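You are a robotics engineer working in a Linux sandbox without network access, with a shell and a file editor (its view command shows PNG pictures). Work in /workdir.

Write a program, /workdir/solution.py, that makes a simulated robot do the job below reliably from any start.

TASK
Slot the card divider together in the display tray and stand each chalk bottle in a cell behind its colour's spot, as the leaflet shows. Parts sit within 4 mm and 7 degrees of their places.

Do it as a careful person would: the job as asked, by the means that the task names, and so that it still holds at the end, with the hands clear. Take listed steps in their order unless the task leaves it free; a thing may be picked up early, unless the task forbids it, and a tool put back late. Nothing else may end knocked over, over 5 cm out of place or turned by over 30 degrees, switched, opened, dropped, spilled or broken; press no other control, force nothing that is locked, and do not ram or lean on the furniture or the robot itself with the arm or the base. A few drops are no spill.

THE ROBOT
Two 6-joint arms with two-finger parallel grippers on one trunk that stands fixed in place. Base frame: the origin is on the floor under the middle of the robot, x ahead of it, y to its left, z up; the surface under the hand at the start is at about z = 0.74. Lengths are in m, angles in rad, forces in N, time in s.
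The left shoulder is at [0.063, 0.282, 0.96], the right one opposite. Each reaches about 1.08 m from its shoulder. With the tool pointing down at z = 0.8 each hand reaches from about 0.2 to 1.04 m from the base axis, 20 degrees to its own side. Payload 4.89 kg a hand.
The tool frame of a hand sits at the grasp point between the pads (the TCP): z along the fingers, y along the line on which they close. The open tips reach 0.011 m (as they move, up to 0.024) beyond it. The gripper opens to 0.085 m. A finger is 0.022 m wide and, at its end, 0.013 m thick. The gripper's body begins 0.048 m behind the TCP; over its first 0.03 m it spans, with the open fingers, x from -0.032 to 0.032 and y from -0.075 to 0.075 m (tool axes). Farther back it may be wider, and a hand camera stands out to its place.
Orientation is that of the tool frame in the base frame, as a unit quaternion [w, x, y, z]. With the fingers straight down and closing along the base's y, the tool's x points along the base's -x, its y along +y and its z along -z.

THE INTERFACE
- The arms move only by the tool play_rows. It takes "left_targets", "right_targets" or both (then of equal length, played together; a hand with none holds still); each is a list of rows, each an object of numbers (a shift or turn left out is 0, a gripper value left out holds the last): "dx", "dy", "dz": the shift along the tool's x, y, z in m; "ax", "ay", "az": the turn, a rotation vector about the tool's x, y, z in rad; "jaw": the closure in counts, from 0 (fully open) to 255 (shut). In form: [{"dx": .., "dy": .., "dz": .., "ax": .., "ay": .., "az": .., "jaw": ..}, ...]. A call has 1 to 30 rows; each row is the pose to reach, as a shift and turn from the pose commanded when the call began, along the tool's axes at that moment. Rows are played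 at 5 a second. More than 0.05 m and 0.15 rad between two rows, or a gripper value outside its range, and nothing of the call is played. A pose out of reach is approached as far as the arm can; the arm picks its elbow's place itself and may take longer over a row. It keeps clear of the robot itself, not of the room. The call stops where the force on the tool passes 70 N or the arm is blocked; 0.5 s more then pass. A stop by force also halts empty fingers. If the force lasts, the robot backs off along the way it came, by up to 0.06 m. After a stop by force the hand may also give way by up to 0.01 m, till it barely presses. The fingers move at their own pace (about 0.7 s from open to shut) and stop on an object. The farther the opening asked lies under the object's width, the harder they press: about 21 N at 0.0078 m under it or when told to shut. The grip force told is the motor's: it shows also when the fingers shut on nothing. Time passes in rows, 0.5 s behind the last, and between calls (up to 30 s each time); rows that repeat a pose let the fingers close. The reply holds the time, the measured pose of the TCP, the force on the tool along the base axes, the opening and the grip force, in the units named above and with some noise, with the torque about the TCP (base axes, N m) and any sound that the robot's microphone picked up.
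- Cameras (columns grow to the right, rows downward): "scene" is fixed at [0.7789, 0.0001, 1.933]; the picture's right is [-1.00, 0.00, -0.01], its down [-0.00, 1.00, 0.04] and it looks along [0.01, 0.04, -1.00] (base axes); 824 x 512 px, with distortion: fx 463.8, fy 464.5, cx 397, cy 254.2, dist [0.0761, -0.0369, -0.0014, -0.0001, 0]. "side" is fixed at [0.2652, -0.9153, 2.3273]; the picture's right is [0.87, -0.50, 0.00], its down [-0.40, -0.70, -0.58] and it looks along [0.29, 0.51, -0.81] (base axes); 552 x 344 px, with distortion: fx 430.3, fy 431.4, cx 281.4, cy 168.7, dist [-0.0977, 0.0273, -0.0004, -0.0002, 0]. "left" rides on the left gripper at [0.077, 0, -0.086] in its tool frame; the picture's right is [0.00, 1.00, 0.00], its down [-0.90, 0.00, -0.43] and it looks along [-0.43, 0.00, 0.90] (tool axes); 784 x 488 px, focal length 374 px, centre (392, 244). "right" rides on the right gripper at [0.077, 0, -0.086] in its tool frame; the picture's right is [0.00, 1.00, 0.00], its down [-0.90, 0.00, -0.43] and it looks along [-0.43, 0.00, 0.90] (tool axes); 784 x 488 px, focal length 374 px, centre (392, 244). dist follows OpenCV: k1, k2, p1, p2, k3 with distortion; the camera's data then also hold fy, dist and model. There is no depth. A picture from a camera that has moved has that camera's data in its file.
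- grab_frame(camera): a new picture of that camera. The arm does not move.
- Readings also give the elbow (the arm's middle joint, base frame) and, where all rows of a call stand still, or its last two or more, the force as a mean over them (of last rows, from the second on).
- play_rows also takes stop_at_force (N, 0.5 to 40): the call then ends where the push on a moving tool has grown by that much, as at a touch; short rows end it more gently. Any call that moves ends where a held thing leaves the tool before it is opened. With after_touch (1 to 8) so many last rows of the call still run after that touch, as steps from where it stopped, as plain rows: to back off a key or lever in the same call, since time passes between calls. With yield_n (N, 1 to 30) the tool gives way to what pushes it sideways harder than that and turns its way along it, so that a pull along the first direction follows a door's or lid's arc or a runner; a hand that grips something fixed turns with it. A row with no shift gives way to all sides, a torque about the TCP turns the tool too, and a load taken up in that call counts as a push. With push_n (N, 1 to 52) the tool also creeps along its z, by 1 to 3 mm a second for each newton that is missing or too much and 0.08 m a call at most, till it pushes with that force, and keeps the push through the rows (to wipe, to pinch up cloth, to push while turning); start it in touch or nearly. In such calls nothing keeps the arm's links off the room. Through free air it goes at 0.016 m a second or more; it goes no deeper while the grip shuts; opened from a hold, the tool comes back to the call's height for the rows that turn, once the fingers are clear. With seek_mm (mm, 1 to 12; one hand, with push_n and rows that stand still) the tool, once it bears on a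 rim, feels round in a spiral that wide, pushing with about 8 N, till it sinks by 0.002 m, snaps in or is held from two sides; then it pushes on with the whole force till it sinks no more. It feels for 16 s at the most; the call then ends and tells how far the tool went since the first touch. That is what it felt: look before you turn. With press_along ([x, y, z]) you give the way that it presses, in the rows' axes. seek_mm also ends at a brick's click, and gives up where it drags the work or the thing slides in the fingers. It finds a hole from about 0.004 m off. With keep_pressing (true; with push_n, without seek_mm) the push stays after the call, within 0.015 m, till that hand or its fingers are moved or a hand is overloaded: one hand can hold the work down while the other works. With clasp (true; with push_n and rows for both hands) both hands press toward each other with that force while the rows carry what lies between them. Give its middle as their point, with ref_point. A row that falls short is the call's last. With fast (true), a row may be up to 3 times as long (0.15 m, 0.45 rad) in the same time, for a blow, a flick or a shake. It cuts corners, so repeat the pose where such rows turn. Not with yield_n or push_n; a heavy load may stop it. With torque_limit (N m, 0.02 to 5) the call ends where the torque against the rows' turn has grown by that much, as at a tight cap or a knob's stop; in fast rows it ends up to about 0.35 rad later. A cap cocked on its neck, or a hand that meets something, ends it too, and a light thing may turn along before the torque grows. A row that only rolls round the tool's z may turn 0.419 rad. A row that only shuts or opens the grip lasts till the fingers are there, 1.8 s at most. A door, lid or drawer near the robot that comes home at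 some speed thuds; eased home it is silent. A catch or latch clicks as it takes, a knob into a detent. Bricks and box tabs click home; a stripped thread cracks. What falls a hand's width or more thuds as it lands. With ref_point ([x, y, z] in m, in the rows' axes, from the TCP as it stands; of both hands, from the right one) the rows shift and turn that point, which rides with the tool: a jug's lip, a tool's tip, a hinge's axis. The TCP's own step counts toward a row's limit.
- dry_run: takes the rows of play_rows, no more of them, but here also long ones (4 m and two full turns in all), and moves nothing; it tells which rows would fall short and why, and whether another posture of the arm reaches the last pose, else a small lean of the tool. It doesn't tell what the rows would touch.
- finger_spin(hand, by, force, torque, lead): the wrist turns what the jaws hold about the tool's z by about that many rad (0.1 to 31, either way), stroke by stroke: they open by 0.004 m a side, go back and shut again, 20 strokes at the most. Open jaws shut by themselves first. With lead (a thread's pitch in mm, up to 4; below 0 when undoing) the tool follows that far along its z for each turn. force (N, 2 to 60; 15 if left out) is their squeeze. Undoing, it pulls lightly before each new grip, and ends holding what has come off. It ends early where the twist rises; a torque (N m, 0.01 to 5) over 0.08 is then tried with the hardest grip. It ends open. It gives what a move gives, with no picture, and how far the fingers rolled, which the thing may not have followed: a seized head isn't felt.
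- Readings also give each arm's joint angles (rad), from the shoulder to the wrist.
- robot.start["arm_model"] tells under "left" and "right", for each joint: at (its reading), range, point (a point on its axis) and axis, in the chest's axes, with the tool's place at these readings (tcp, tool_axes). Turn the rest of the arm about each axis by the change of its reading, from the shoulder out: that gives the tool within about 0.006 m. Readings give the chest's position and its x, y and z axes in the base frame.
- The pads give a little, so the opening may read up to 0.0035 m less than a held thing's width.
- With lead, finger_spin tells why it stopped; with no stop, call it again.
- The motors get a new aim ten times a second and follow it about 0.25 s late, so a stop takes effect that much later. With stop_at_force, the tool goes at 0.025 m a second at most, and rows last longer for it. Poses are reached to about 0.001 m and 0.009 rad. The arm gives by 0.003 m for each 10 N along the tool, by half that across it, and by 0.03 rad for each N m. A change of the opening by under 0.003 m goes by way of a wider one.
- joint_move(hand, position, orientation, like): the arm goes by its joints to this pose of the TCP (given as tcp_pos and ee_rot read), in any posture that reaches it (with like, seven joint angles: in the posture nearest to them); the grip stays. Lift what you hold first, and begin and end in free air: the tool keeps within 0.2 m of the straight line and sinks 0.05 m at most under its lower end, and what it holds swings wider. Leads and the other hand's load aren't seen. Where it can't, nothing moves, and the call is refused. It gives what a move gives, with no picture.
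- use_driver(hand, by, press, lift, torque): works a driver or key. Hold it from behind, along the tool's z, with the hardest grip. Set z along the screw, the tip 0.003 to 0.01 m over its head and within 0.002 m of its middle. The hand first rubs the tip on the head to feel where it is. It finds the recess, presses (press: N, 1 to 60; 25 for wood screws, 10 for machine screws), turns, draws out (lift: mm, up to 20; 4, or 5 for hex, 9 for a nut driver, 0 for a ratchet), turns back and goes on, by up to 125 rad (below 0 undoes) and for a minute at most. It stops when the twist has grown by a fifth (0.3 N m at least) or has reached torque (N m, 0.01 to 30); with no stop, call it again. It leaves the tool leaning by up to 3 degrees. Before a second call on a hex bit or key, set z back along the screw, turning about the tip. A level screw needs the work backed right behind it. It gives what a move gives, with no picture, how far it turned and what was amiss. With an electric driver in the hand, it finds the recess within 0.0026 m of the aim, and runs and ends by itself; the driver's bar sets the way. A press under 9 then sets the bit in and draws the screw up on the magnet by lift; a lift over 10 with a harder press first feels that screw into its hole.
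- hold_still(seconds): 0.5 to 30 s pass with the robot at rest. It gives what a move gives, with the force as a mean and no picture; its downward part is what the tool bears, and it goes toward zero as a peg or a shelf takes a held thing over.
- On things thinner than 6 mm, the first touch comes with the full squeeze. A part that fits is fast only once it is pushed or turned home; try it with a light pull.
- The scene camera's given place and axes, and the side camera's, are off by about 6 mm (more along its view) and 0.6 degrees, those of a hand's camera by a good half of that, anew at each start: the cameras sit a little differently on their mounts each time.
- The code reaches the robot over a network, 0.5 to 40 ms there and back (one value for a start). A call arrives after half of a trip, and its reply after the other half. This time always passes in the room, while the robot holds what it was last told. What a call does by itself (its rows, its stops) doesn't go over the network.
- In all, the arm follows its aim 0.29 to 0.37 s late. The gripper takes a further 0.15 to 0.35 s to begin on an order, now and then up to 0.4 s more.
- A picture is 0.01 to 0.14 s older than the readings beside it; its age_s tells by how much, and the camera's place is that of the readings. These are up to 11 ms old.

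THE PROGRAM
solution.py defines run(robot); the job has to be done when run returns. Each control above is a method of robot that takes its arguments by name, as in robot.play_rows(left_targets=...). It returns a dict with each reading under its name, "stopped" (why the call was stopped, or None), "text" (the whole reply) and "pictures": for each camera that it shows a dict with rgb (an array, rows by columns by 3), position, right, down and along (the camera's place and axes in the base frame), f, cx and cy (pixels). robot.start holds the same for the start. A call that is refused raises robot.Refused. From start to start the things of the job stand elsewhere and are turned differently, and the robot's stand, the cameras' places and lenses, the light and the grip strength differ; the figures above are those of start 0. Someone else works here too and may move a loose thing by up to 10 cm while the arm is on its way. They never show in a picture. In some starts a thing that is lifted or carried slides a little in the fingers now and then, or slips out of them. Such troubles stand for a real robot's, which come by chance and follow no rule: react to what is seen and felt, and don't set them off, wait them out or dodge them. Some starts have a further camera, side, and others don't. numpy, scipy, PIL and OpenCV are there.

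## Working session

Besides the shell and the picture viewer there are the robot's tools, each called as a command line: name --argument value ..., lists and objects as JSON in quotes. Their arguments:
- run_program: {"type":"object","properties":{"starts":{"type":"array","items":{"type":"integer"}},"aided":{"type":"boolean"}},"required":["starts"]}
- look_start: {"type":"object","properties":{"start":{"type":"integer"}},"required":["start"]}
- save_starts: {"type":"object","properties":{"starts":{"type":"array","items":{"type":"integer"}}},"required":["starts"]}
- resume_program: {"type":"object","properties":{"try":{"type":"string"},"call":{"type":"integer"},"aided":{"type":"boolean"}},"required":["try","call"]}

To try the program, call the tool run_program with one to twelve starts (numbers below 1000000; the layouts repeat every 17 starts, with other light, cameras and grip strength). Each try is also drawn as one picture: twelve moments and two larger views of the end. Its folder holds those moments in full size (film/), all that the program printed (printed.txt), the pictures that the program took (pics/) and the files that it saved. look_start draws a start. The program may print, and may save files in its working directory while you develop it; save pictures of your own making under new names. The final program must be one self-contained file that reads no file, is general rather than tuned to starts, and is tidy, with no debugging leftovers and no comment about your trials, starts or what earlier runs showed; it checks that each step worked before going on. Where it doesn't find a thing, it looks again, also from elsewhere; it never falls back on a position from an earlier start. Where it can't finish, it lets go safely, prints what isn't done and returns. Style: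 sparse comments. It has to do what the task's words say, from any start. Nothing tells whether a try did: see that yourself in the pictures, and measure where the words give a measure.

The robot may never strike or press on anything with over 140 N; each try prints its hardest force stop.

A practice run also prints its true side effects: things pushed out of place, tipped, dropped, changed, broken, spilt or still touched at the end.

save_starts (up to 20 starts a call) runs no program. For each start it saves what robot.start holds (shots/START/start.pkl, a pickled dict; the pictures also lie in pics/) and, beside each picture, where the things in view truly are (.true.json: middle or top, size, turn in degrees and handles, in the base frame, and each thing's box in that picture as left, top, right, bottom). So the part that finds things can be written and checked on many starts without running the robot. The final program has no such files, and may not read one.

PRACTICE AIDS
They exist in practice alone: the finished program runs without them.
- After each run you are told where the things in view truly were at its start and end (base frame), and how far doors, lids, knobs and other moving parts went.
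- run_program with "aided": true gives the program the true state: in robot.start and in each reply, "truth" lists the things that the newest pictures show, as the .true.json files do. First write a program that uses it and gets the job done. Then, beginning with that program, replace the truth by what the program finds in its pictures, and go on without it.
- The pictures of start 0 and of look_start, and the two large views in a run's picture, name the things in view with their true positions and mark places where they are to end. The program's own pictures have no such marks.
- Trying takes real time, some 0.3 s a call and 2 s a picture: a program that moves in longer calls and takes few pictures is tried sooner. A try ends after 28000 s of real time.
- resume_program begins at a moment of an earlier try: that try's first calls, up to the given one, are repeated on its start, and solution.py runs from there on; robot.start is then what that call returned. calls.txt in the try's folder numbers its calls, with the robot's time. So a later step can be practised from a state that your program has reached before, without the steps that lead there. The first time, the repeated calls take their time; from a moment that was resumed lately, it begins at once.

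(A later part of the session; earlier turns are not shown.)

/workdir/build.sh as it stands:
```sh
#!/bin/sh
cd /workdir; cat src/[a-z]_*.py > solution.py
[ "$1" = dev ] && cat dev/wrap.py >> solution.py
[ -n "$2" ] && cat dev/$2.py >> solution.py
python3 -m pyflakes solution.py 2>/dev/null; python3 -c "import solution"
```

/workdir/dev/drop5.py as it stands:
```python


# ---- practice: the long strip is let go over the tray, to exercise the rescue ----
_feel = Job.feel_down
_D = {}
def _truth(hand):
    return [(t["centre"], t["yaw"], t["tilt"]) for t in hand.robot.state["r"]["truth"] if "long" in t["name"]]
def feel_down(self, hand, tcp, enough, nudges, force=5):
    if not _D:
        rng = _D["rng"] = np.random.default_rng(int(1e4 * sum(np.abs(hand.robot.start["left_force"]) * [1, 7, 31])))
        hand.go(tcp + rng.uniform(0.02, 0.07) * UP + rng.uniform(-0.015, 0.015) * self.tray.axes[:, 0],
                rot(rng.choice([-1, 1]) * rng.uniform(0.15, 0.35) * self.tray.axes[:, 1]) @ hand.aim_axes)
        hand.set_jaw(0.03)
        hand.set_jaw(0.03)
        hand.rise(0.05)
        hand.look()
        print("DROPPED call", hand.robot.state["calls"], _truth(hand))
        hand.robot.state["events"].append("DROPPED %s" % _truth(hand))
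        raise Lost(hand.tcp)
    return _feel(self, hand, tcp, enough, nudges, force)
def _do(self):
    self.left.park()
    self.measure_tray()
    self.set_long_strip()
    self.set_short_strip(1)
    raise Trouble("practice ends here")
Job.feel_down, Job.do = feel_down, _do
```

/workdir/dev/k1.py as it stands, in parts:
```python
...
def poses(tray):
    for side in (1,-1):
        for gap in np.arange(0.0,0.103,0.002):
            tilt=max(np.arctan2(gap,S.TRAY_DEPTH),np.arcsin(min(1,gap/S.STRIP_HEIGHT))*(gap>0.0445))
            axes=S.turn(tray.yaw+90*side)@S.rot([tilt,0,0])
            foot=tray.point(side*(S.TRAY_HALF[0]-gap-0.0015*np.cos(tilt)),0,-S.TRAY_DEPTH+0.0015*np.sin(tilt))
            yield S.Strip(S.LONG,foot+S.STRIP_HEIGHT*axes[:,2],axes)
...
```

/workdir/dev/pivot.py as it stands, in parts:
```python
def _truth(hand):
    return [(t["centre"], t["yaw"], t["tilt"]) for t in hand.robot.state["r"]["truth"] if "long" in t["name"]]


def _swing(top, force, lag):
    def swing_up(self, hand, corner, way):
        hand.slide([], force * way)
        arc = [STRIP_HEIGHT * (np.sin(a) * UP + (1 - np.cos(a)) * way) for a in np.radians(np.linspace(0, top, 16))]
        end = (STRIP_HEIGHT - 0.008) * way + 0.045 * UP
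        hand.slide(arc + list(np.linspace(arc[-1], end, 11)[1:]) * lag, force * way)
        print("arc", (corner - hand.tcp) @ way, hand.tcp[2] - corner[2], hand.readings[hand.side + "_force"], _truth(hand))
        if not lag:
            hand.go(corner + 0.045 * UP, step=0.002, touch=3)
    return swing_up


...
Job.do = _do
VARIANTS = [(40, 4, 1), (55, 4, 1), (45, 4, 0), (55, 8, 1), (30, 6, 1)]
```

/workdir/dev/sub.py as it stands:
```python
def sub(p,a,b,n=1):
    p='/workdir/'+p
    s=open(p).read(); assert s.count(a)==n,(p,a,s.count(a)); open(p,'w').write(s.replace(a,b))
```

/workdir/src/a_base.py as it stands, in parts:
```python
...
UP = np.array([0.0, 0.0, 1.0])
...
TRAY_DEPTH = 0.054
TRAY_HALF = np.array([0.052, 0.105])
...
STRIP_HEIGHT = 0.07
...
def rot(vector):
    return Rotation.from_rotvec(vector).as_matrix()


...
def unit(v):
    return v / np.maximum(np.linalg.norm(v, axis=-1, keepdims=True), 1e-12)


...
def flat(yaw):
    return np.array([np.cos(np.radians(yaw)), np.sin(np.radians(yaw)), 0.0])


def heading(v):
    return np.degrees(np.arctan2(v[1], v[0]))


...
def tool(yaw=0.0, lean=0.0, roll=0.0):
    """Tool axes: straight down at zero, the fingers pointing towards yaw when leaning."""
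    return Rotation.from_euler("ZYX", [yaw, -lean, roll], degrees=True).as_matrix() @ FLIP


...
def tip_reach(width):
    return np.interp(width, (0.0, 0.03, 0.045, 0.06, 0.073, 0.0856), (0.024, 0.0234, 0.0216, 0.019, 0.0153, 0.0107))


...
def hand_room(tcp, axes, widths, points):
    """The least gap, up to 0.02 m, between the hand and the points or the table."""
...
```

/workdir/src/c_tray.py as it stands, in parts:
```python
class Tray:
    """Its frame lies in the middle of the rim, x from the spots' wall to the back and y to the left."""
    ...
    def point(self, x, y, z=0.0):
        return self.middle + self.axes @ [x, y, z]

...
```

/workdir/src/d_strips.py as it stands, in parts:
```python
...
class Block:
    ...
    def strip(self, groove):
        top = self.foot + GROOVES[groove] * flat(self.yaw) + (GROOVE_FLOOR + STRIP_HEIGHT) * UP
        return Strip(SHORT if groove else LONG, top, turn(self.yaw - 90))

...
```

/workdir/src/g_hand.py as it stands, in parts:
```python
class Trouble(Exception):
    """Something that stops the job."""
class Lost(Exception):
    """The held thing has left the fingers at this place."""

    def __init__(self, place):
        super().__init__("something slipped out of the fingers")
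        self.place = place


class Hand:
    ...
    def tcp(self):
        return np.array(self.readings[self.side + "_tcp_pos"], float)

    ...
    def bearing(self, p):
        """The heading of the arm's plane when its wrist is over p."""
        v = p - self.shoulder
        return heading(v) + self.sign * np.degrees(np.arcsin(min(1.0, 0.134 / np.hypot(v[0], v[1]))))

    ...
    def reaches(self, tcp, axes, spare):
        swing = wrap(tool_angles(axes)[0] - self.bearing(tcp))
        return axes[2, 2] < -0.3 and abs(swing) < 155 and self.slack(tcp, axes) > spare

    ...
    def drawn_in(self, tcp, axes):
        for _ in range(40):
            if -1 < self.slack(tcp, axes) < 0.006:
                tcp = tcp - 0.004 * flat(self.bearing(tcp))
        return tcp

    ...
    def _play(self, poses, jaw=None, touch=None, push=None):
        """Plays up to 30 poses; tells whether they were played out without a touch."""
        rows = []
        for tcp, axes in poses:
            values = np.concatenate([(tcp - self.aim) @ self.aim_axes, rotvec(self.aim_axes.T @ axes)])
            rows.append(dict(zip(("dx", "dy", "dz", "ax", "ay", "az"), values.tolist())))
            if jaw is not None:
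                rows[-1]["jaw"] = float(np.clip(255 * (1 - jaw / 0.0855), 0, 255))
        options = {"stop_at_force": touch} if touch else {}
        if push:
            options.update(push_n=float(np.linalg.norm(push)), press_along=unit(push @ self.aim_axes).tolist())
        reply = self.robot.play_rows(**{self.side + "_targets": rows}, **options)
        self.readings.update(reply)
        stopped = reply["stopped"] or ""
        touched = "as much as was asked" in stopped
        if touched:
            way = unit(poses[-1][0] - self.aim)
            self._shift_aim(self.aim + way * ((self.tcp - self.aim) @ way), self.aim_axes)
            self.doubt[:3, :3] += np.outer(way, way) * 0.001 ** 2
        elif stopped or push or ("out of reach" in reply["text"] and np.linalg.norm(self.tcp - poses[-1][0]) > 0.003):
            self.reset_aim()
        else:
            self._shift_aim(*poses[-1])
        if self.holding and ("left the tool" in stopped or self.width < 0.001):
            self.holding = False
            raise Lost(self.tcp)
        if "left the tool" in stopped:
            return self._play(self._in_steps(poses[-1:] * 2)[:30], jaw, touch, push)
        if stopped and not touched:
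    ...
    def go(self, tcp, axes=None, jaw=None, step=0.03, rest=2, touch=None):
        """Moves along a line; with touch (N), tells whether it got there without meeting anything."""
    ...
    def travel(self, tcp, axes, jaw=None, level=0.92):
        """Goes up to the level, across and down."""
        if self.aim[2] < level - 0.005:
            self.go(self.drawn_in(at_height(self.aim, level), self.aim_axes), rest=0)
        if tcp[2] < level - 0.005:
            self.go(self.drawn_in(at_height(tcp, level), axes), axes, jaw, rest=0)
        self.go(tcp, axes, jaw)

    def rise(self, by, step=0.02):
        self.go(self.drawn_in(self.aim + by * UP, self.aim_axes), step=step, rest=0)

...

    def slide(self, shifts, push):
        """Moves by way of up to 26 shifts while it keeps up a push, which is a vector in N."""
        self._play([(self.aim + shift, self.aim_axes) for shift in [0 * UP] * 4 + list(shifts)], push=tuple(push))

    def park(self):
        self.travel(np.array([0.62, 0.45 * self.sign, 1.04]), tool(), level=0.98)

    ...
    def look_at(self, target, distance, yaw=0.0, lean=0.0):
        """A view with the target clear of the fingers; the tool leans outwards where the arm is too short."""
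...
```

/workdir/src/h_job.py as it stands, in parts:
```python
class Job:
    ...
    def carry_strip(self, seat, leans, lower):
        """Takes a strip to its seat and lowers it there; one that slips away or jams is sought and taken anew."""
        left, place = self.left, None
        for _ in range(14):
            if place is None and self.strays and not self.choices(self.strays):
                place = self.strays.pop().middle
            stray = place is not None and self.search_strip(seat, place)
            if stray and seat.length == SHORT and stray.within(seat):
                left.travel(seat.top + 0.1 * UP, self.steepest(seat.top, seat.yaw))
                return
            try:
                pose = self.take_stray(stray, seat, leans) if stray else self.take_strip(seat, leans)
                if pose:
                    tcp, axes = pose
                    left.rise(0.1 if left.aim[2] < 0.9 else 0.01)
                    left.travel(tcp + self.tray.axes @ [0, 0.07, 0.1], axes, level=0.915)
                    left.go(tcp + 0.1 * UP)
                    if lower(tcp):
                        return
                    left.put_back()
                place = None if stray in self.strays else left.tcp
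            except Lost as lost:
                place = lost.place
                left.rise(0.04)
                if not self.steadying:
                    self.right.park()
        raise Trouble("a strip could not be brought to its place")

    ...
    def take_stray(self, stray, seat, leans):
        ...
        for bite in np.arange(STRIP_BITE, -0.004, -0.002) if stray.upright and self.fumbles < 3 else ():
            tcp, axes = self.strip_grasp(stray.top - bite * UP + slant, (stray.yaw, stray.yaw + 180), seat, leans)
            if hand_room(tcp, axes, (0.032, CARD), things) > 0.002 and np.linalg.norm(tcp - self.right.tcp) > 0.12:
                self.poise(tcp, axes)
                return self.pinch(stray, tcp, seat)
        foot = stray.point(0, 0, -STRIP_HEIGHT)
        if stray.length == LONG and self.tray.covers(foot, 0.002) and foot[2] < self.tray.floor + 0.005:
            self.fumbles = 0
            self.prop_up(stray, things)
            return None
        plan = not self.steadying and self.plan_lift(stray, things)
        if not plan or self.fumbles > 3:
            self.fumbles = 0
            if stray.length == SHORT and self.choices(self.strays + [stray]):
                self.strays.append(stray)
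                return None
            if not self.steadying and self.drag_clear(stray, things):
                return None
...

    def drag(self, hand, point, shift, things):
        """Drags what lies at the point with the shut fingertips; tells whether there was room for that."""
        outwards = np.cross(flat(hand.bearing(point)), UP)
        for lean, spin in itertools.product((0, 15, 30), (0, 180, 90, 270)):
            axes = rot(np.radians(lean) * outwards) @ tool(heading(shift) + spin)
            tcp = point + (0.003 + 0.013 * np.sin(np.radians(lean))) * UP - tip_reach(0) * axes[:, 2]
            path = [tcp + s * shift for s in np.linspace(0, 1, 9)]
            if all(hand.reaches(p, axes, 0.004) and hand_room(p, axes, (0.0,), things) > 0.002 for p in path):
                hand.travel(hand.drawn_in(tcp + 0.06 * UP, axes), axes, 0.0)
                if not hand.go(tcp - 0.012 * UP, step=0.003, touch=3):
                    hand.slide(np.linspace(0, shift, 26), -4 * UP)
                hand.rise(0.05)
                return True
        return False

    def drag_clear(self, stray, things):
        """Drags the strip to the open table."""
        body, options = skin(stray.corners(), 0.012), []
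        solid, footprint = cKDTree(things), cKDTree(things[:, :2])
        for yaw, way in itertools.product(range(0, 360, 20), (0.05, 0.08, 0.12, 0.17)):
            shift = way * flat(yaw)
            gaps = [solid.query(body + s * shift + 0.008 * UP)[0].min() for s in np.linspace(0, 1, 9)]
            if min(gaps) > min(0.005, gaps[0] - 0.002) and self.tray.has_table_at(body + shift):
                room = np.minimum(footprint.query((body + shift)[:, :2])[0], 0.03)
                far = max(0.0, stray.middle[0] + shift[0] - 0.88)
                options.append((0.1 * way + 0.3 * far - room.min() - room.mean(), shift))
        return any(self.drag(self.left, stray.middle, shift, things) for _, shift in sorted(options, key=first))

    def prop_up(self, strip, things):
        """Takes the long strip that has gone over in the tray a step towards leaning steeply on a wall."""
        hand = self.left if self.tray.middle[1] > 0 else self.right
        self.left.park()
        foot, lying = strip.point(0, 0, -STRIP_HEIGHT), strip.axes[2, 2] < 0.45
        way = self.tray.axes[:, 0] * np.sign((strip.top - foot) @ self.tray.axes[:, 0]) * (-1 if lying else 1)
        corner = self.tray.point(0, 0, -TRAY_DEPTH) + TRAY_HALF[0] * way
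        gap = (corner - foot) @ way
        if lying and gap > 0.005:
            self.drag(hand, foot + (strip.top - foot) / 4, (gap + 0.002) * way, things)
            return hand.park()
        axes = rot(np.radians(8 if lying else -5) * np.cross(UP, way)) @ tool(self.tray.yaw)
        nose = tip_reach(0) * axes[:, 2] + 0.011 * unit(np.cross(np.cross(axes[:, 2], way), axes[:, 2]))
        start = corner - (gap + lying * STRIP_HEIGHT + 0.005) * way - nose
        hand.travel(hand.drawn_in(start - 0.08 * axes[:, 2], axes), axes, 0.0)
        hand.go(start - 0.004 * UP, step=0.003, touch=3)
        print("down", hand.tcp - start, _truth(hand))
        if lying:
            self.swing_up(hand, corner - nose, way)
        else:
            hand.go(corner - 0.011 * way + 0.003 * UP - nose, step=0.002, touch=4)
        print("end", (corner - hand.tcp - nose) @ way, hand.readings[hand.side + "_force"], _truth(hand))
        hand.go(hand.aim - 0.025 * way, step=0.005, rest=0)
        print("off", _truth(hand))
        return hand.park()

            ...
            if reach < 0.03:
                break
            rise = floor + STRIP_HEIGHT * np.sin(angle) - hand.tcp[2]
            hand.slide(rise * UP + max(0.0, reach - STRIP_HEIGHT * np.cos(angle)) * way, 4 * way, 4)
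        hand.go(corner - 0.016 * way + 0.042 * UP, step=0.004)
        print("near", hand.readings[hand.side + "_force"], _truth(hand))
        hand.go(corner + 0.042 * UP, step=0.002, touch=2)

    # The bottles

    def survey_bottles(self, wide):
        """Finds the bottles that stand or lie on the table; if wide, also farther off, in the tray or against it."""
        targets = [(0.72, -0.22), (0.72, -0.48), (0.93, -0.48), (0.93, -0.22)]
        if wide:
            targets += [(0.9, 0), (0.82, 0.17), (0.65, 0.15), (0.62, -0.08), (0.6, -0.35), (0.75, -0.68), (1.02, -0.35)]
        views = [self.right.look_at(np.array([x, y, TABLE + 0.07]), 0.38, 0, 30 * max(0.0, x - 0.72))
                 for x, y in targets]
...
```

resume_program --try "046_start7" --call 397 --aided true

```text
start 7: the program ran to its end; ended at 1543 s after 58 calls; force stops 0; side effects: none; picture: runs/047_start7/film.png
truly, at the start (base frame, m): long divider strip middle [0.9, 0.141, 0.783], turned -108.0 degrees; short divider strip middle [0.743, 0.191, 0.783], turned -108.0 degrees; short divider strip middle [0.795, 0.174, 0.783], turned -108.0 degrees; short divider strip middle [0.848, 0.157, 0.783], turned -108.0 degrees; red chalk bottle middle [0.844, -0.527, 0.795], turned 142.0 degrees; red chalk bottle middle [0.662, -0.485, 0.795], turned 9.0 degrees; yellow chalk bottle middle [0.643, -0.335, 0.795], turned -95.0 degrees; yellow chalk bottle middle [0.843, -0.4, 0.795], turned -55.0 degrees; blue chalk bottle middle [0.735, -0.319, 0.795], turned 34.0 degrees; blue chalk bottle middle [0.741, -0.4, 0.795], turned 82.0 degrees; green chalk bottle middle [0.909, -0.286, 0.795], turned 41.0 degrees; green chalk bottle middle [0.66, -0.41, 0.795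], turned -43.0 degrees; grooved block middle [0.822, 0.166, 0.752], turned -108.0 degrees; display tray middle [0.74, -0.1, 0.775], turned -90.0 degrees
truly, at the end (base frame, m): long divider strip middle [0.756, -0.1, 0.751], turned -90.0 degrees; short divider strip middle [0.744, 0.191, 0.783], turned -108.0 degrees; short divider strip middle [0.796, 0.174, 0.783], turned -108.0 degrees; short divider strip middle [0.849, 0.157, 0.783], turned -108.0 degrees; red chalk bottle middle [0.844, -0.527, 0.795], turned 142.0 degrees; red chalk bottle middle [0.662, -0.485, 0.795], turned 9.0 degrees; yellow chalk bottle middle [0.643, -0.335, 0.795], turned -95.0 degrees; yellow chalk bottle middle [0.843, -0.4, 0.795], turned -55.0 degrees; blue chalk bottle middle [0.735, -0.319, 0.795], turned 34.0 degrees; blue chalk bottle middle [0.741, -0.4, 0.795], turned 82.0 degrees; green chalk bottle middle [0.909, -0.286, 0.795], turned 41.0 degrees; green chalk bottle middle [0.66, -0.41, 0.795], turned -43.0 degrees
truly, parts that move: small brown carton back bottom flap turns from 90 (shut) to 0 (open) degrees: 0 at the start, 0 to 0 on the way, 0 at the end; small brown carton back wall turns from 90 (shut) to 0 (open) degrees: 178 at the start, 178 to 178 on the way, 178 at the end
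(40, 4, 1) [([0.756, -0.101, 0.751], -90.0, 90)]
(55, 4, 1) [([0.757, -0.101, 0.751], -90.0, 90)]
(45, 4, 0) [([0.756, -0.1, 0.751], -90.0, 90)]
(55, 8, 1) [([0.757, -0.1, 0.751], -90.0, 90)]
(30, 6, 1) [([0.756, -0.1, 0.751], -90.0, 90)]
prop! prop! prop! prop! prop!
Not finished: practice ends here. Still to place: 4 of the 4 strips and 8 of the 8 bottles.
```

```bash
cd /workdir; grep -v "^>>\|^<<" runs/047_start7/log.txt | cut -c1-250 | head -40
```

```text
VARIANT (40, 4, 1)
STOP 1378.2 prop_up stopped in row 29 (right hand): the force on the t L [0.6174, 0.4494, 1.0395] R [0.7094, -0.0988, 0.7753]
down [0.001  0.0012 0.    ] [([0.756, -0.1, 0.751], -90.0, 90)]
MOVED 1386.4 prop_up/swing_up long divider strip [0.756, -0.1, 0.751] [0.754, -0.101, 0.758] -90.0 -90.0 80 R [0.7903, -0.0984, 0.8201] L [0.6174, 0.4494, 1.0395]
MOVED 1386.4 prop_up/swing_up display tray [0.741, -0.1, 0.775] [0.743, -0.1, 0.784] -90.0 -90.0 10 R [0.7903, -0.0984, 0.8201] L [0.6174, 0.4494, 1.0395]
arc -0.005852794333115696 0.04480266223964169 [-1.3, 0.3, 0.8] [([0.754, -0.101, 0.758], -90.0, 80)]
end -0.005852794333115667 [-1.3, 0.3, 0.8] [([0.754, -0.101, 0.758], -90.0, 80)]
MOVED 1388.8 prop_up long divider strip [0.754, -0.101, 0.758] [0.756, -0.101, 0.751] -90.0 -90.0 90 R [0.7655, -0.0994, 0.8198] L [0.6174, 0.4494, 1.0395]
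MOVED 1388.8 prop_up display tray [0.743, -0.1, 0.784] [0.741, -0.1, 0.775] -90.0 -90.0 0 R [0.7655, -0.0994, 0.8198] L [0.6174, 0.4494, 1.0395]
off [([0.756, -0.101, 0.751], -90.0, 90)]
VARIANT (55, 4, 1)
STOP 1413.4 prop_up stopped in row 30 (right hand): the force on the t L [0.6198, 0.45, 1.0396] R [0.7096, -0.1, 0.7749]
down [ 0.0012  0.     -0.0004] [([0.756, -0.101, 0.751], -90.0, 90)]
MOVED 1421.6 prop_up/swing_up long divider strip [0.756, -0.101, 0.751] [0.754, -0.101, 0.761] -90.0 -90.0 76 R [0.792, -0.1006, 0.8202] L [0.6199, 0.45, 1.0396]
MOVED 1421.6 prop_up/swing_up display tray [0.741, -0.1, 0.775] [0.745, -0.1, 0.788] -90.0 -90.0 14 R [0.792, -0.1006, 0.8202] L [0.6199, 0.45, 1.0396]
arc -0.007552794333115731 0.04490266223964168 [-1.0, 0.4, 1.0] [([0.754, -0.101, 0.761], -90.0, 76)]
end -0.0075527943331157015 [-1.0, 0.4, 1.0] [([0.754, -0.101, 0.761], -90.0, 76)]
MOVED 1424.0 prop_up long divider strip [0.754, -0.101, 0.761] [0.757, -0.101, 0.751] -90.0 -90.0 90 R [0.7668, -0.1005, 0.8195] L [0.6198, 0.45, 1.0397]
MOVED 1424.0 prop_up display tray [0.745, -0.1, 0.788] [0.741, -0.1, 0.775] -90.0 -90.0 0 R [0.7668, -0.1005, 0.8195] L [0.6198, 0.45, 1.0397]
off [([0.757, -0.101, 0.751], -90.0, 90)]
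VARIANT (45, 4, 0)
STOP 1448.4 prop_up stopped in row 29 (right hand): the force on the t L [0.6198, 0.45, 1.0396] R [0.7101, -0.0998, 0.7751]
down [ 0.0007  0.0002 -0.0002] [([0.757, -0.101, 0.751], -90.0, 90)]
arc 0.04644720566688432 0.04930266223964164 [-0.3, -0.1, 0.1] [([0.756, -0.1, 0.751], -90.0, 90)]
end -0.0004527943331157063 [-0.4, -0.3, -0.3] [([0.756, -0.1, 0.753], -90.0, 88)]
off [([0.756, -0.1, 0.751], -90.0, 90)]
VARIANT (55, 8, 1)
STOP 1487.7 prop_up stopped in row 30 (right hand): the force on the t L [0.6198, 0.45, 1.0396] R [0.7088, -0.0998, 0.7752]
down [ 0.0004  0.0002 -0.0001] [([0.756, -0.1, 0.751], -90.0, 90)]
MOVED 1495.9 prop_up/swing_up long divider strip [0.757, -0.101, 0.751] [0.754, -0.1, 0.771] -90.0 -90.0 60 R [0.802, -0.0999, 0.8211] L [0.6198, 0.45, 1.0397]
MOVED 1495.9 prop_up/swing_up display tray [0.741, -0.1, 0.775] [0.752, -0.1, 0.8] -90.0 -90.0 30 R [0.802, -0.0999, 0.8211] L [0.6198, 0.45, 1.0397]
arc -0.01755279433311574 0.04580266223964169 [-0.4, -0.3, 0.3] [([0.754, -0.1, 0.771], -90.0, 60)]
end -0.017552794333115712 [-0.4, -0.3, 0.3] [([0.754, -0.1, 0.771], -90.0, 60)]
MOVED 1498.2 prop_up long divider strip [0.754, -0.1, 0.771] [0.757, -0.1, 0.751] -90.0 -90.0 90 R [0.7769, -0.1, 0.8209] L [0.6198, 0.45, 1.0396]
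MOVED 1498.2 prop_up display tray [0.752, -0.1, 0.8] [0.741, -0.1, 0.775] -90.0 -90.0 0 R [0.7769, -0.1, 0.8209] L [0.6198, 0.45, 1.0396]
off [([0.757, -0.1, 0.751], -90.0, 90)]
VARIANT (30, 6, 1)
STOP 1522.7 prop_up stopped in row 30 (right hand): the force on the t L [0.6198, 0.45, 1.0396] R [0.7115, -0.0999, 0.7751]
down [ 0.0021  0.0001 -0.0002] [([0.757, -0.1, 0.751], -90.0, 90)]
MOVED 1530.8 prop_up/swing_up long divider strip [0.757, -0.1, 0.751] [0.778, -0.1, 0.783] -90.0 -90.0 22 R [0.7535, -0.1003, 0.8203] L [0.6199, 0.45, 1.0396]
```

```bash
cd /workdir; grep -v "^>>\|^<<" runs/047_start7/log.txt | cut -c1-250 | sed -n '40,50p'; grep TEXT runs/047_start7/log.txt | cut -c1-400 | head -5
```

```text
MOVED 1530.8 prop_up/swing_up long divider strip [0.757, -0.1, 0.751] [0.778, -0.1, 0.783] -90.0 -90.0 22 R [0.7535, -0.1003, 0.8203] L [0.6199, 0.45, 1.0396]
arc 0.03094720566688436 0.045002662239641666 [0.2, -0.2, -0.1] [([0.778, -0.1, 0.783], -90.0, 22)]
end 0.030947205666884386 [0.2, -0.2, -0.1] [([0.778, -0.1, 0.783], -90.0, 22)]
MOVED 1533.2 prop_up long divider strip [0.778, -0.1, 0.783] [0.756, -0.1, 0.751] -90.0 -90.0 90 R [0.7283, -0.0993, 0.8201] L [0.6198, 0.45, 1.0396]
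off [([0.756, -0.1, 0.751], -90.0, 90)]
Not finished: practice ends here. Still to place: 4 of the 4 strips and 8 of the 8 bottles.
aim errors [ 6.9535 11.6596  0.9814] [24.564   4.952   2.0507] cpu 6 clock 1543.3 calls 58 pics 5
```

```bash
cd /workdir; python3 - <<'EOF'
s=open('/workdir/dev/pivot.py').read()
a=s.index('def _swing'); b=s.index('def _do')
s=s[:a]+'''def _swing(top, squeeze, chunk):
    def swing_up(self, hand, corner, way):
        hand.go(corner - (STRIP_HEIGHT - 0.008) * way, step=0.002, touch=5)
        radius = (corner - hand.tcp) @ way
        print("radius", radius, hand.tcp[2] - corner[2], hand.readings[hand.side + "_force"])
        corner = hand.tcp + radius * way
        angles = np.radians(np.r_[0, 0, np.arange(0, top + 1, 2.5)])
        arc = [(corner + (radius - squeeze) * (np.sin(a) * UP - np.cos(a) * way), hand.aim_axes) for a in angles]
        for k in range(0, len(arc), chunk):
            hand._play(arc[k:k + chunk])
            print("arc", round((corner - hand.tcp) @ way, 4), round(hand.tcp[2] - corner[2], 4), hand.readings[hand.side + "_force"], _truth(hand))
        ok = hand.go(corner - 0.02 * way + 0.045 * UP, step=0.002, touch=25)
        print("in", ok, round((corner - hand.tcp) @ way, 4), round(hand.tcp[2] - corner[2], 4), hand.readings[hand.side + "_force"], _truth(hand))
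        hand.go(corner - 0.003 * way + 0.045 * UP, step=0.002, touch=3)
    return swing_up


'''+s[b:]
s=s[:s.index('VARIANTS = ')]+'VARIANTS = [(45, 0.002, 3), (45, 0.002, 30), (40, 0.003, 30), (50, 0.003, 30), (35, 0.002, 30)]\n'
open('/workdir/dev/pivot.py','w').write(s)
EOF
./build.sh dev pivot
```

```text
(no output)
```

resume_program --try "046_start7" --call 397 --aided true

```text
start 7: the program ran to its end; ended at 1559 s after 72 calls; force stops 0; side effects: none; picture: runs/048_start7/film.png
truly, at the start (base frame, m): long divider strip middle [0.9, 0.141, 0.783], turned -108.0 degrees; short divider strip middle [0.743, 0.191, 0.783], turned -108.0 degrees; short divider strip middle [0.795, 0.174, 0.783], turned -108.0 degrees; short divider strip middle [0.848, 0.157, 0.783], turned -108.0 degrees; red chalk bottle middle [0.844, -0.527, 0.795], turned 142.0 degrees; red chalk bottle middle [0.662, -0.485, 0.795], turned 9.0 degrees; yellow chalk bottle middle [0.643, -0.335, 0.795], turned -95.0 degrees; yellow chalk bottle middle [0.843, -0.4, 0.795], turned -55.0 degrees; blue chalk bottle middle [0.735, -0.319, 0.795], turned 34.0 degrees; blue chalk bottle middle [0.741, -0.4, 0.795], turned 82.0 degrees; green chalk bottle middle [0.909, -0.286, 0.795], turned 41.0 degrees; green chalk bottle middle [0.66, -0.41, 0.795], turned -43.0 degrees; grooved block middle [0.822, 0.166, 0.752], turned -108.0 degrees; display tray middle [0.74, -0.1, 0.775], turned -90.0 degrees
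truly, at the end (base frame, m): long divider strip middle [0.791, -0.099, 0.785], turned -90.0 degrees; short divider strip middle [0.744, 0.191, 0.783], turned -108.0 degrees; short divider strip middle [0.796, 0.174, 0.783], turned -108.0 degrees; short divider strip middle [0.849, 0.157, 0.783], turned -108.0 degrees; red chalk bottle middle [0.844, -0.527, 0.795], turned 142.0 degrees; red chalk bottle middle [0.662, -0.485, 0.795], turned 9.0 degrees; yellow chalk bottle middle [0.643, -0.335, 0.795], turned -95.0 degrees; yellow chalk bottle middle [0.843, -0.4, 0.795], turned -55.0 degrees; blue chalk bottle middle [0.735, -0.319, 0.795], turned 34.0 degrees; blue chalk bottle middle [0.741, -0.4, 0.795], turned 82.0 degrees; green chalk bottle middle [0.909, -0.286, 0.795], turned 41.0 degrees; green chalk bottle middle [0.66, -0.41, 0.795], turned -43.0 degrees
(45, 0.002, 3) [([0.788, -0.099, 0.785], -90.0, 8)]
(45, 0.002, 30) [([0.748, -0.099, 0.751], -90.0, 90)]
(40, 0.003, 30) [([0.752, -0.099, 0.751], -90.0, 90)]
(50, 0.003, 30) [([0.754, -0.099, 0.751], -90.0, 90)]
(35, 0.002, 30) [([0.791, -0.099, 0.785], -90.0, 0)]
prop! prop! prop! prop! prop!
Not finished: practice ends here. Still to place: 4 of the 4 strips and 8 of the 8 bottles.
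```

```bash
cd /workdir; grep -v "^>>\|^<<\|^MOVED.*long\|^STOP" runs/048_start7/log.txt | cut -c1-150 | head -70
```

```text
VARIANT (45, 0.002, 3)
down [ 0.0005  0.0011 -0.0001] [([0.756, -0.1, 0.751], -90.0, 90)]
radius 0.06944720566688434 -9.73377603583625e-05 [-2.3, 0.7, -0.1]
arc 0.0689 0.0 [-5.6, -0.5, 0.6] [([0.758, -0.1, 0.751], -90.0, 90)]
arc 0.0685 0.0082 [-7.2, -1.3, 0.5] [([0.758, -0.1, 0.755], -90.0, 83)]
arc 0.067 0.0171 [-9.6, -1.3, 1.7] [([0.758, -0.1, 0.76], -90.0, 76)]
arc 0.0641 0.0263 [-7.1, -3.1, 2.8] [([0.76, -0.1, 0.765], -90.0, 68)]
arc 0.0603 0.0344 [-8.0, -2.7, 3.9] [([0.762, -0.1, 0.769], -90.0, 60)]
arc 0.0551 0.0424 [-7.8, -1.3, 5.3] [([0.764, -0.099, 0.773], -90.0, 52)]
arc 0.0493 0.0496 [-4.8, -1.3, 4.5] [([0.767, -0.099, 0.776], -90.0, 44)]
in True 0.0196 0.0452 [0.0, -0.3, 0.4] [([0.784, -0.099, 0.785], -90.0, 12)]
end 0.0035472056668842972 [-0.8, 1.3, 0.2] [([0.791, -0.099, 0.785], -90.0, 4)]
off [([0.788, -0.099, 0.785], -90.0, 8)]
toppled [0.744, -0.099, 0.751] 90
VARIANT (45, 0.002, 30)
VARIANT (40, 0.003, 30)
VARIANT (50, 0.003, 30)
VARIANT (35, 0.002, 30)
down [ 0.0005 -0.0009 -0.0005] [([0.754, -0.099, 0.751], -90.0, 90)]
radius 0.06964720566688432 -0.0002973377603583405 [-0.5, -0.2, -0.1]
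arc 0.0567 0.0412 [-6.7, -1.0, 5.7] [([0.764, -0.1, 0.772], -90.0, 54)]
in False 0.0367 0.0563 [0.3, 0.7, 0.8] [([0.774, -0.099, 0.781], -90.0, 29)]
end 0.006347205666884322 [0.7, -0.1, -0.2] [([0.791, -0.099, 0.785], -90.0, 0)]
off [([0.791, -0.099, 0.785], -90.0, 0)]
Not finished: practice ends here. Still to place: 4 of the 4 strips and 8 of the 8 bottles.
aim errors [ 3.5383 10.4343  2.1629] [2.973 4.04  5.47 ] cpu 7 clock 1558.9 calls 72 pics 6
```

```bash
cd /workdir; cat > dev/dragx.py <<'EOF'


def _truth(hand):
    return [(t["centre"], t["yaw"], t["tilt"]) for t in hand.robot.state["r"]["truth"] if "long" in t["name"]]


def _do(self):
    self.tray = Tray(0.74, -0.1)
    hand = self.right
    for force, rows, tilt, roll, y in ((2, 26, 0, 0, 0), (4, 8, 0, 0, 0), (12, 26, 0, 0, 0), (4, 26, 6, 0, 0), (4, 26, -6, 0, 0), (4, 26, 6, 10, 0.026), (4, 26, 0, 0, 0.026), (1, 26, 6, 10, 0), (10, 26, 6, 20, 0.013), (4, 4, 6, 10, 0.026)):
        hand.look_at(self.tray.middle, 0.3)
        (c, yaw, _), = _truth(hand)
        way = np.array([-1.0 if c[0] > 0.74 else 1.0, 0, 0])
        axes = rot(np.radians(roll) * way) @ rot(np.radians(tilt) * np.cross(UP, way)) @ tool(0)
        tcp = self.tray.point(0, y, -0.05) - 0.012 * way - 0.024 * axes[:, 2]
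        hand.travel(tcp + 0.07 * UP, axes, 0.0)
        hand.go(tcp - 0.01 * UP, step=0.003, touch=3)
        hand.slide(np.linspace(0, 0.024 * way, rows), -force * UP)
        hand.rise(0.05)
        hand.look_at(self.tray.middle, 0.3)
        (d, yaw, _), = _truth(hand)
        hand.robot.state["events"].append("%s moved %.3f yaw %s" % ((force, rows, tilt, roll, y), (d[0] - c[0]) * way[0], yaw))
    raise Trouble("practice ends here")


Job.do = _do
EOF
./build.sh dev dragx
```

```text
(no output)
```

resume_program --try "046_start7" --call 397 --aided true

```text
start 7: the program ran to its end; ended at 1545 s after 122 calls; force stops 0; side effects: none; picture: runs/049_start7/film.png
truly, at the start (base frame, m): long divider strip middle [0.9, 0.141, 0.783], turned -108.0 degrees; short divider strip middle [0.743, 0.191, 0.783], turned -108.0 degrees; short divider strip middle [0.795, 0.174, 0.783], turned -108.0 degrees; short divider strip middle [0.848, 0.157, 0.783], turned -108.0 degrees; red chalk bottle middle [0.844, -0.527, 0.795], turned 142.0 degrees; red chalk bottle middle [0.662, -0.485, 0.795], turned 9.0 degrees; yellow chalk bottle middle [0.643, -0.335, 0.795], turned -95.0 degrees; yellow chalk bottle middle [0.843, -0.4, 0.795], turned -55.0 degrees; blue chalk bottle middle [0.735, -0.319, 0.795], turned 34.0 degrees; blue chalk bottle middle [0.741, -0.4, 0.795], turned 82.0 degrees; green chalk bottle middle [0.909, -0.286, 0.795], turned 41.0 degrees; green chalk bottle middle [0.66, -0.41, 0.795], turned -43.0 degrees; grooved block middle [0.822, 0.166, 0.752], turned -108.0 degrees; display tray middle [0.74, -0.1, 0.775], turned -90.0 degrees
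truly, at the end (base frame, m): long divider strip middle [0.756, -0.1, 0.751], turned -90.0 degrees; short divider strip middle [0.744, 0.191, 0.783], turned -108.0 degrees; short divider strip middle [0.796, 0.174, 0.783], turned -108.0 degrees; short divider strip middle [0.849, 0.157, 0.783], turned -108.0 degrees; red chalk bottle middle [0.844, -0.527, 0.795], turned 142.0 degrees; red chalk bottle middle [0.662, -0.485, 0.795], turned 9.0 degrees; yellow chalk bottle middle [0.643, -0.335, 0.795], turned -95.0 degrees; yellow chalk bottle middle [0.843, -0.4, 0.795], turned -55.0 degrees; blue chalk bottle middle [0.735, -0.319, 0.795], turned 34.0 degrees; blue chalk bottle middle [0.741, -0.4, 0.795], turned 82.0 degrees; green chalk bottle middle [0.909, -0.286, 0.795], turned 41.0 degrees; green chalk bottle middle [0.66, -0.41, 0.795], turned -43.0 degrees
(2, 26, 0, 0, 0) moved -0.000 yaw -90.0
(4, 8, 0, 0, 0) moved -0.000 yaw -90.0
(12, 26, 0, 0, 0) moved -0.000 yaw -90.0
(4, 26, 6, 0, 0) moved -0.000 yaw -90.0
(4, 26, -6, 0, 0) moved -0.000 yaw -90.0
(4, 26, 6, 10, 0.026) moved -0.000 yaw -90.0
(4, 26, 0, 0, 0.026) moved -0.000 yaw -90.0
(1, 26, 6, 10, 0) moved -0.000 yaw -90.0
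(10, 26, 6, 20, 0.013) moved -0.000 yaw -90.0
(4, 4, 6, 10, 0.026) moved -0.000 yaw -90.0

Not finished: practice ends here. Still to place: 4 of the 4 strips and 8 of the 8 bottles.
```

```bash
cd /workdir; cut -c1-250 runs/049_start7/log.txt | head -24; sed -n '1,400p' runs/049_start7/calls.txt | tail -5 | cut -c1-300;  tail -110 runs/049_start7/calls.txt | head -14 | cut -c1-300
```

```text
Not finished: practice ends here. Still to place: 4 of the 4 strips and 8 of the 8 bottles.
aim errors [41.4635 25.5576 99.1748] [121.0913  79.794  272.2446] cpu 16 clock 1544.8 calls 122 pics 20
396 1357.2 s play_rows
397 1357.0 s grab_frame
398 1360.9 s play_rows
399 1360.9 s grab_frame
400 1362.8 s play_rows
410 1379.5 s play_rows
411 1379.5 s grab_frame
412 1381.2 s play_rows
413 1382.2 s play_rows
414 1384.3 s play_rows
415 1385.2 s play_rows
416 1386.1 s play_rows
417 1387.0 s play_rows
418 1390.1 s play_rows
419 1391.6 s play_rows
420 1392.8 s play_rows
421 1392.8 s grab_frame
422 1393.9 s play_rows
423 1393.9 s grab_frame
```

View /workdir/runs/049_start7/film.png

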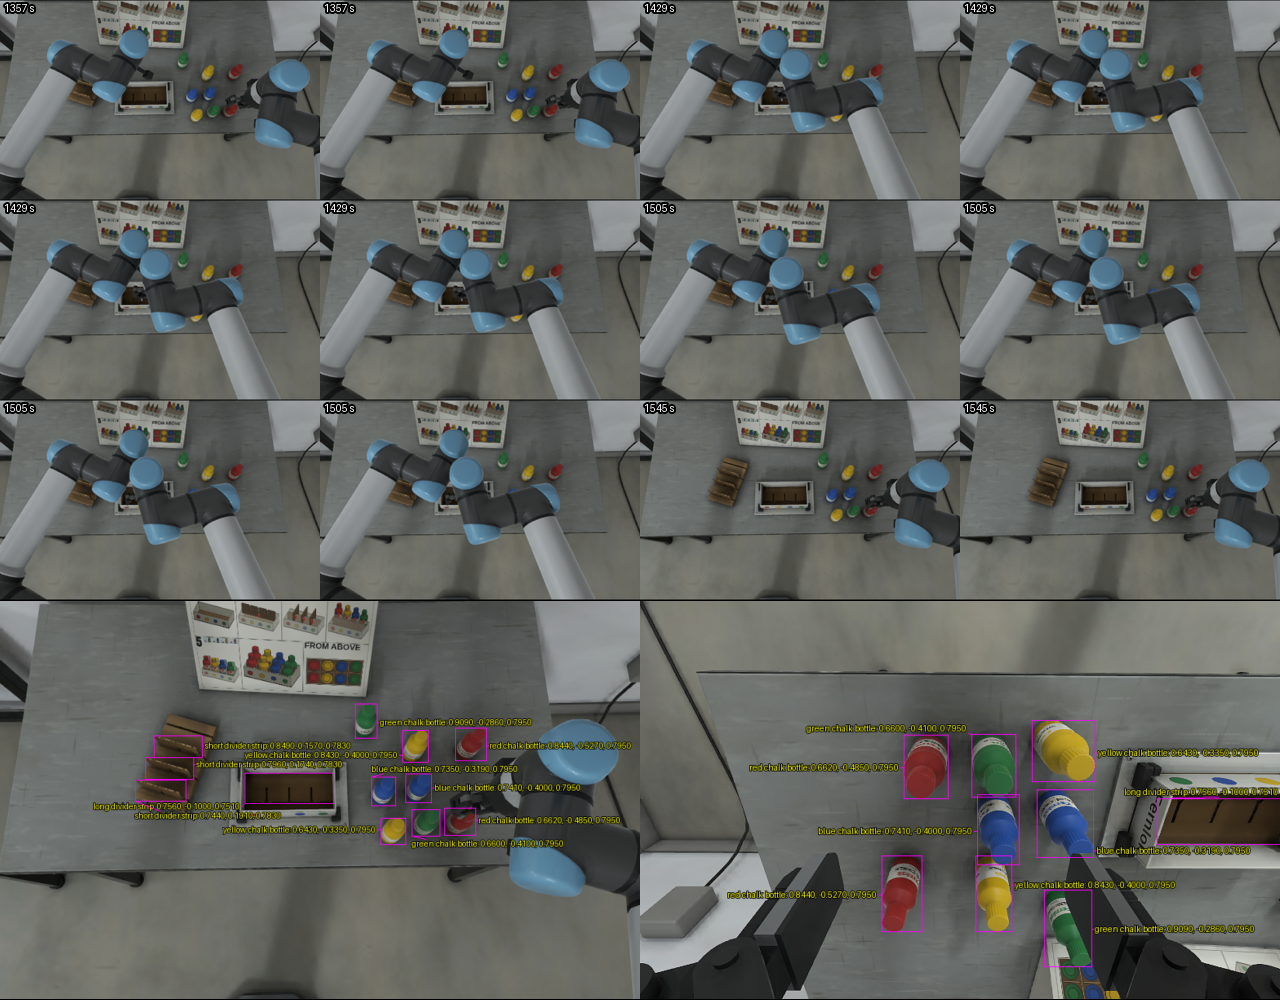

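```bash
cd /workdir; python3 - <<'EOF'
import sys; sys.path.insert(0,'/workdir/dev')
from sub import sub
sub('dev/dragx.py','    hand = self.right\n','    hand = self.right\n    self.left.park()\n')
sub('src/g_hand.py','''        touched = "as much as was asked" in stopped
''','''        touched = "as much as was asked" in stopped
        short = np.linalg.norm(self.tcp - poses[-1][0]) > (0.003 if "out of reach" in reply["text"] else 0.01)
''')
sub('src/g_hand.py','''        elif stopped or push or ("out of reach" in reply["text"] and np.linalg.norm(self.tcp - poses[-1][0]) > 0.003):
''','''        elif stopped or push or short:
''')
EOF
grep -h "aim errors" runs/04[02]_*/log.txt | head -30 | cut -c1-80; ./build.sh dev dragx
```

```text
aim errors [0.6737 0.6826 0.6655] [1.6807 1.8176 1.708 ] cpu 46 clock 725.6 call
aim errors [0.4373 0.367  0.422 ] [1.0812 0.821  1.0718] cpu 64 clock 443.2 call
aim errors [0.5918 0.6269 0.4995] [1.4086 1.5225 1.1656] cpu 45 clock 212.0 call
aim errors [0.7019 0.6144 0.6703] [1.7897 1.5889 1.7217] cpu 45 clock 789.7 call
```

resume_program --try "046_start7" --call 397 --aided true

```text
start 7: the program ran to its end; ended at 1600 s after 103 calls; force stops 0; side effects: none; picture: runs/050_start7/film.png
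truly, at the start (base frame, m): long divider strip middle [0.9, 0.141, 0.783], turned -108.0 degrees; short divider strip middle [0.743, 0.191, 0.783], turned -108.0 degrees; short divider strip middle [0.795, 0.174, 0.783], turned -108.0 degrees; short divider strip middle [0.848, 0.157, 0.783], turned -108.0 degrees; red chalk bottle middle [0.844, -0.527, 0.795], turned 142.0 degrees; red chalk bottle middle [0.662, -0.485, 0.795], turned 9.0 degrees; yellow chalk bottle middle [0.643, -0.335, 0.795], turned -95.0 degrees; yellow chalk bottle middle [0.843, -0.4, 0.795], turned -55.0 degrees; blue chalk bottle middle [0.735, -0.319, 0.795], turned 34.0 degrees; blue chalk bottle middle [0.741, -0.4, 0.795], turned 82.0 degrees; green chalk bottle middle [0.909, -0.286, 0.795], turned 41.0 degrees; green chalk bottle middle [0.66, -0.41, 0.795], turned -43.0 degrees; grooved block middle [0.822, 0.166, 0.752], turned -108.0 degrees; display tray middle [0.74, -0.1, 0.775], turned -90.0 degrees
truly, at the end (base frame, m): long divider strip middle [0.745, -0.099, 0.751], turned -90.0 degrees; short divider strip middle [0.744, 0.191, 0.783], turned -108.0 degrees; short divider strip middle [0.796, 0.174, 0.783], turned -108.0 degrees; short divider strip middle [0.849, 0.157, 0.783], turned -108.0 degrees; red chalk bottle middle [0.844, -0.527, 0.795], turned 142.0 degrees; red chalk bottle middle [0.662, -0.485, 0.795], turned 9.0 degrees; yellow chalk bottle middle [0.643, -0.335, 0.795], turned -95.0 degrees; yellow chalk bottle middle [0.843, -0.4, 0.795], turned -55.0 degrees; blue chalk bottle middle [0.735, -0.319, 0.795], turned 34.0 degrees; blue chalk bottle middle [0.741, -0.4, 0.795], turned 82.0 degrees; green chalk bottle middle [0.909, -0.286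, 0.795], turned 41.0 degrees; green chalk bottle middle [0.66, -0.41, 0.795], turned -43.0 degrees
(2, 26, 0, 0, 0) moved 0.013 yaw -90.0
(4, 8, 0, 0, 0) moved 0.016 yaw -90.0
(12, 26, 0, 0, 0) moved 0.010 yaw -90.0
(4, 26, 6, 0, 0) moved 0.005 yaw -90.0
(4, 26, -6, 0, 0) moved 0.006 yaw -90.0
(4, 26, 6, 10, 0.026) moved 0.022 yaw -90.0
(4, 26, 0, 0, 0.026) moved 0.005 yaw -90.0
(1, 26, 6, 10, 0) moved 0.010 yaw -90.0
(10, 26, 6, 20, 0.013) moved 0.016 yaw -90.0
(4, 4, 6, 10, 0.026) moved 0.018 yaw -90.0

Not finished: practice ends here. Still to place: 4 of the 4 strips and 8 of the 8 bottles.
```

```bash
cd /workdir; python3 - <<'EOF'
import sys; sys.path.insert(0,'/workdir/dev')
from sub import sub
sub('src/g_hand.py','''    def slide(self, shifts, push):
        """Moves by way of up to 26 shifts while it keeps up a push, which is a vector in N."""
        self._play([(self.aim + shift, self.aim_axes) for shift in [0 * UP] * 4 + list(shifts)], push=tuple(push))
''','''    def follow(self, points, push=None):
        """Plays a row for each of up to 30 points; push is a force in N to keep up downwards."""
        self._play([(point, self.aim_axes) for point in points], push=push)
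''')
sub('src/g_hand.py','''options.update(push_n=float(np.linalg.norm(push)), press_along=unit(push @ self.aim_axes).tolist())''','''options.update(push_n=push, press_along=(-UP @ self.aim_axes).tolist())''')
s=open('/workdir/src/h_job.py').read()
a=s.index('    def drag(self'); b=s.index('    def drag_clear(')
s=s[:a]+'''    def drag(self, hand, point, shift, things):
        """Drags what lies at the point with a corner of the shut fingers; tells whether there was room for that."""
        outwards = np.cross(flat(hand.bearing(point)), UP)
        for lean, spin in itertools.product((8, 20, 30), (0, 180, 90, 270)):
            axes = rot(np.radians(lean) * outwards) @ tool(heading(shift) + spin, 0, 8)
            tcp = point + (0.005 + 0.013 * np.sin(np.radians(lean))) * UP - tip_reach(0) * axes[:, 2]
            path = np.linspace(tcp, tcp + shift, 9)
            if all(hand.reaches(p, axes, 0.004) and hand_room(p, axes, (0.0,), things) > 0.002 for p in path):
                hand.travel(hand.drawn_in(tcp + 0.06 * UP, axes), axes, 0.0)
                if not hand.go(tcp - 0.012 * UP, step=0.003, touch=3):
                    shares = np.linspace(-0.4, 1, 12 + int(np.linalg.norm(shift) / 0.01)).clip(0)
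                    hand.follow(hand.aim + shares[:, None] * shift, push=4)
                hand.rise(0.05)
                return True
        return False

'''+s[b:]
a=s.index('    def prop_up('); b=s.index('    # The bottles')
s=s[:a]+'''    def prop_up(self, hand, strip, things):
        """Takes the long strip that has gone over in the tray a step towards leaning steeply on a wall."""
        foot, lying = strip.point(0, 0, -STRIP_HEIGHT), strip.axes[2, 2] < 0.45
        way = self.tray.axes[:, 0] * np.sign((strip.top - foot) @ self.tray.axes[:, 0]) * (-1 if lying else 1)
        middle = self.tray.point(0, 0, -TRAY_DEPTH)
        corner = middle + TRAY_HALF[0] * way
        gap = (corner - foot) @ way
        if lying and gap > 0.005:
            for _ in range(1 + int(gap / 0.015)):
                self.drag(hand, middle - 0.016 * way + 0.002 * UP, 0.032 * way, things)
            return
        axes = rot(np.radians(8 if lying else -5) * np.cross(UP, way)) @ tool(self.tray.yaw)
        corner -= tip_reach(0) * axes[:, 2] + 0.011 * unit(np.cross(np.cross(axes[:, 2], way), axes[:, 2]))
        start = corner - (gap + lying * STRIP_HEIGHT + 0.005) * way
        hand.travel(hand.drawn_in(start - 0.08 * axes[:, 2], axes), axes, 0.0)
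        hand.go(start - 0.004 * UP, step=0.003, touch=3)
        if not lying:
            hand.go(corner - 0.011 * way + 0.003 * UP, step=0.002, touch=4)
        elif not hand.go(corner - (STRIP_HEIGHT - 0.008) * way, step=0.002, touch=5):
            # Squeezed into the corner, the strip clings to the finger with its free edge and swings up with it.
            radius, angles = (corner - hand.tcp) @ way - 0.002, np.radians(np.arange(-2.5, 46, 2.5).clip(0))
            hand.follow([corner + radius * (np.sin(angle) * UP - np.cos(angle) * way) for angle in angles])
            print("arc", hand.readings[hand.side + "_force"], _truth(hand))
            for short, force in ((0.02, 25), (0.015, 25), (0.003, 3)):
                hand.go(corner - short * way + 0.045 * UP, step=0.002, touch=force)
                print("in", (corner - hand.tcp) @ way, _truth(hand))
        hand.go(hand.aim - 0.025 * way, step=0.005, rest=0)
        print("off", _truth(hand))

'''+s[b:]
open('/workdir/src/h_job.py','w').write(s)
sub('src/h_job.py','''            self.prop_up(stray, things)
''','''            self.left.park()
            self.prop_up(self.left if self.tray.middle[1] > 0 else self.right, stray, things)
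            self.right.park()
''')
sub('src/h_job.py','''                place = None if stray in self.strays else left.tcp
''','''                place = None if stray in self.strays else left.tcp if left.aim[2] < 1 else stray.middle
''')
EOF
grep -n "place = None if stray" -B14 -A8 src/h_job.py | head -40
```

```text
191-            stray = place is not None and self.search_strip(seat, place)
192-            if stray and seat.length == SHORT and stray.within(seat):
193-                left.travel(seat.top + 0.1 * UP, self.steepest(seat.top, seat.yaw))
194-                return
195-            try:
196-                pose = self.take_stray(stray, seat, leans) if stray else self.take_strip(seat, leans)
197-                if pose:
198-                    tcp, axes = pose
199-                    left.rise(0.1 if left.aim[2] < 0.9 else 0.01)
200-                    left.travel(tcp + self.tray.axes @ [0, 0.07, 0.1], axes, level=0.915)
201-                    left.go(tcp + 0.1 * UP)
202-                    if lower(tcp):
203-                        return
204-                    left.put_back()
205:                place = None if stray in self.strays else left.tcp if left.aim[2] < 1 else stray.middle
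206-            except Lost as lost:
207-                place = lost.place
208-                left.rise(0.04)
209-                if not self.steadying:
210-                    self.right.park()
211-        raise Trouble("a strip could not be brought to its place")
212-
213-    def set_long_strip(self):
```

```bash
cd /workdir; python3 - <<'EOF'
import sys; sys.path.insert(0,'/workdir/dev')
from sub import sub
sub('src/h_job.py','''left.tcp if left.aim[2] < 1 else stray.middle''','left.tcp')
sub('src/h_job.py','''stray, things)
            self.right.park()
            return None
''','''stray, things)
            raise Lost(stray.middle)
''')
sub('src/g_hand.py','"""The held thing has left the fingers at this place."""','"""The thing in work is out of the fingers and has to be sought near this place."""')
sub('dev/drop5.py','''rng.uniform(0.15, 0.35)''','rng.uniform(0.05, 0.3)')
EOF
./build.sh dev drop5
```

```text
(no output)
```

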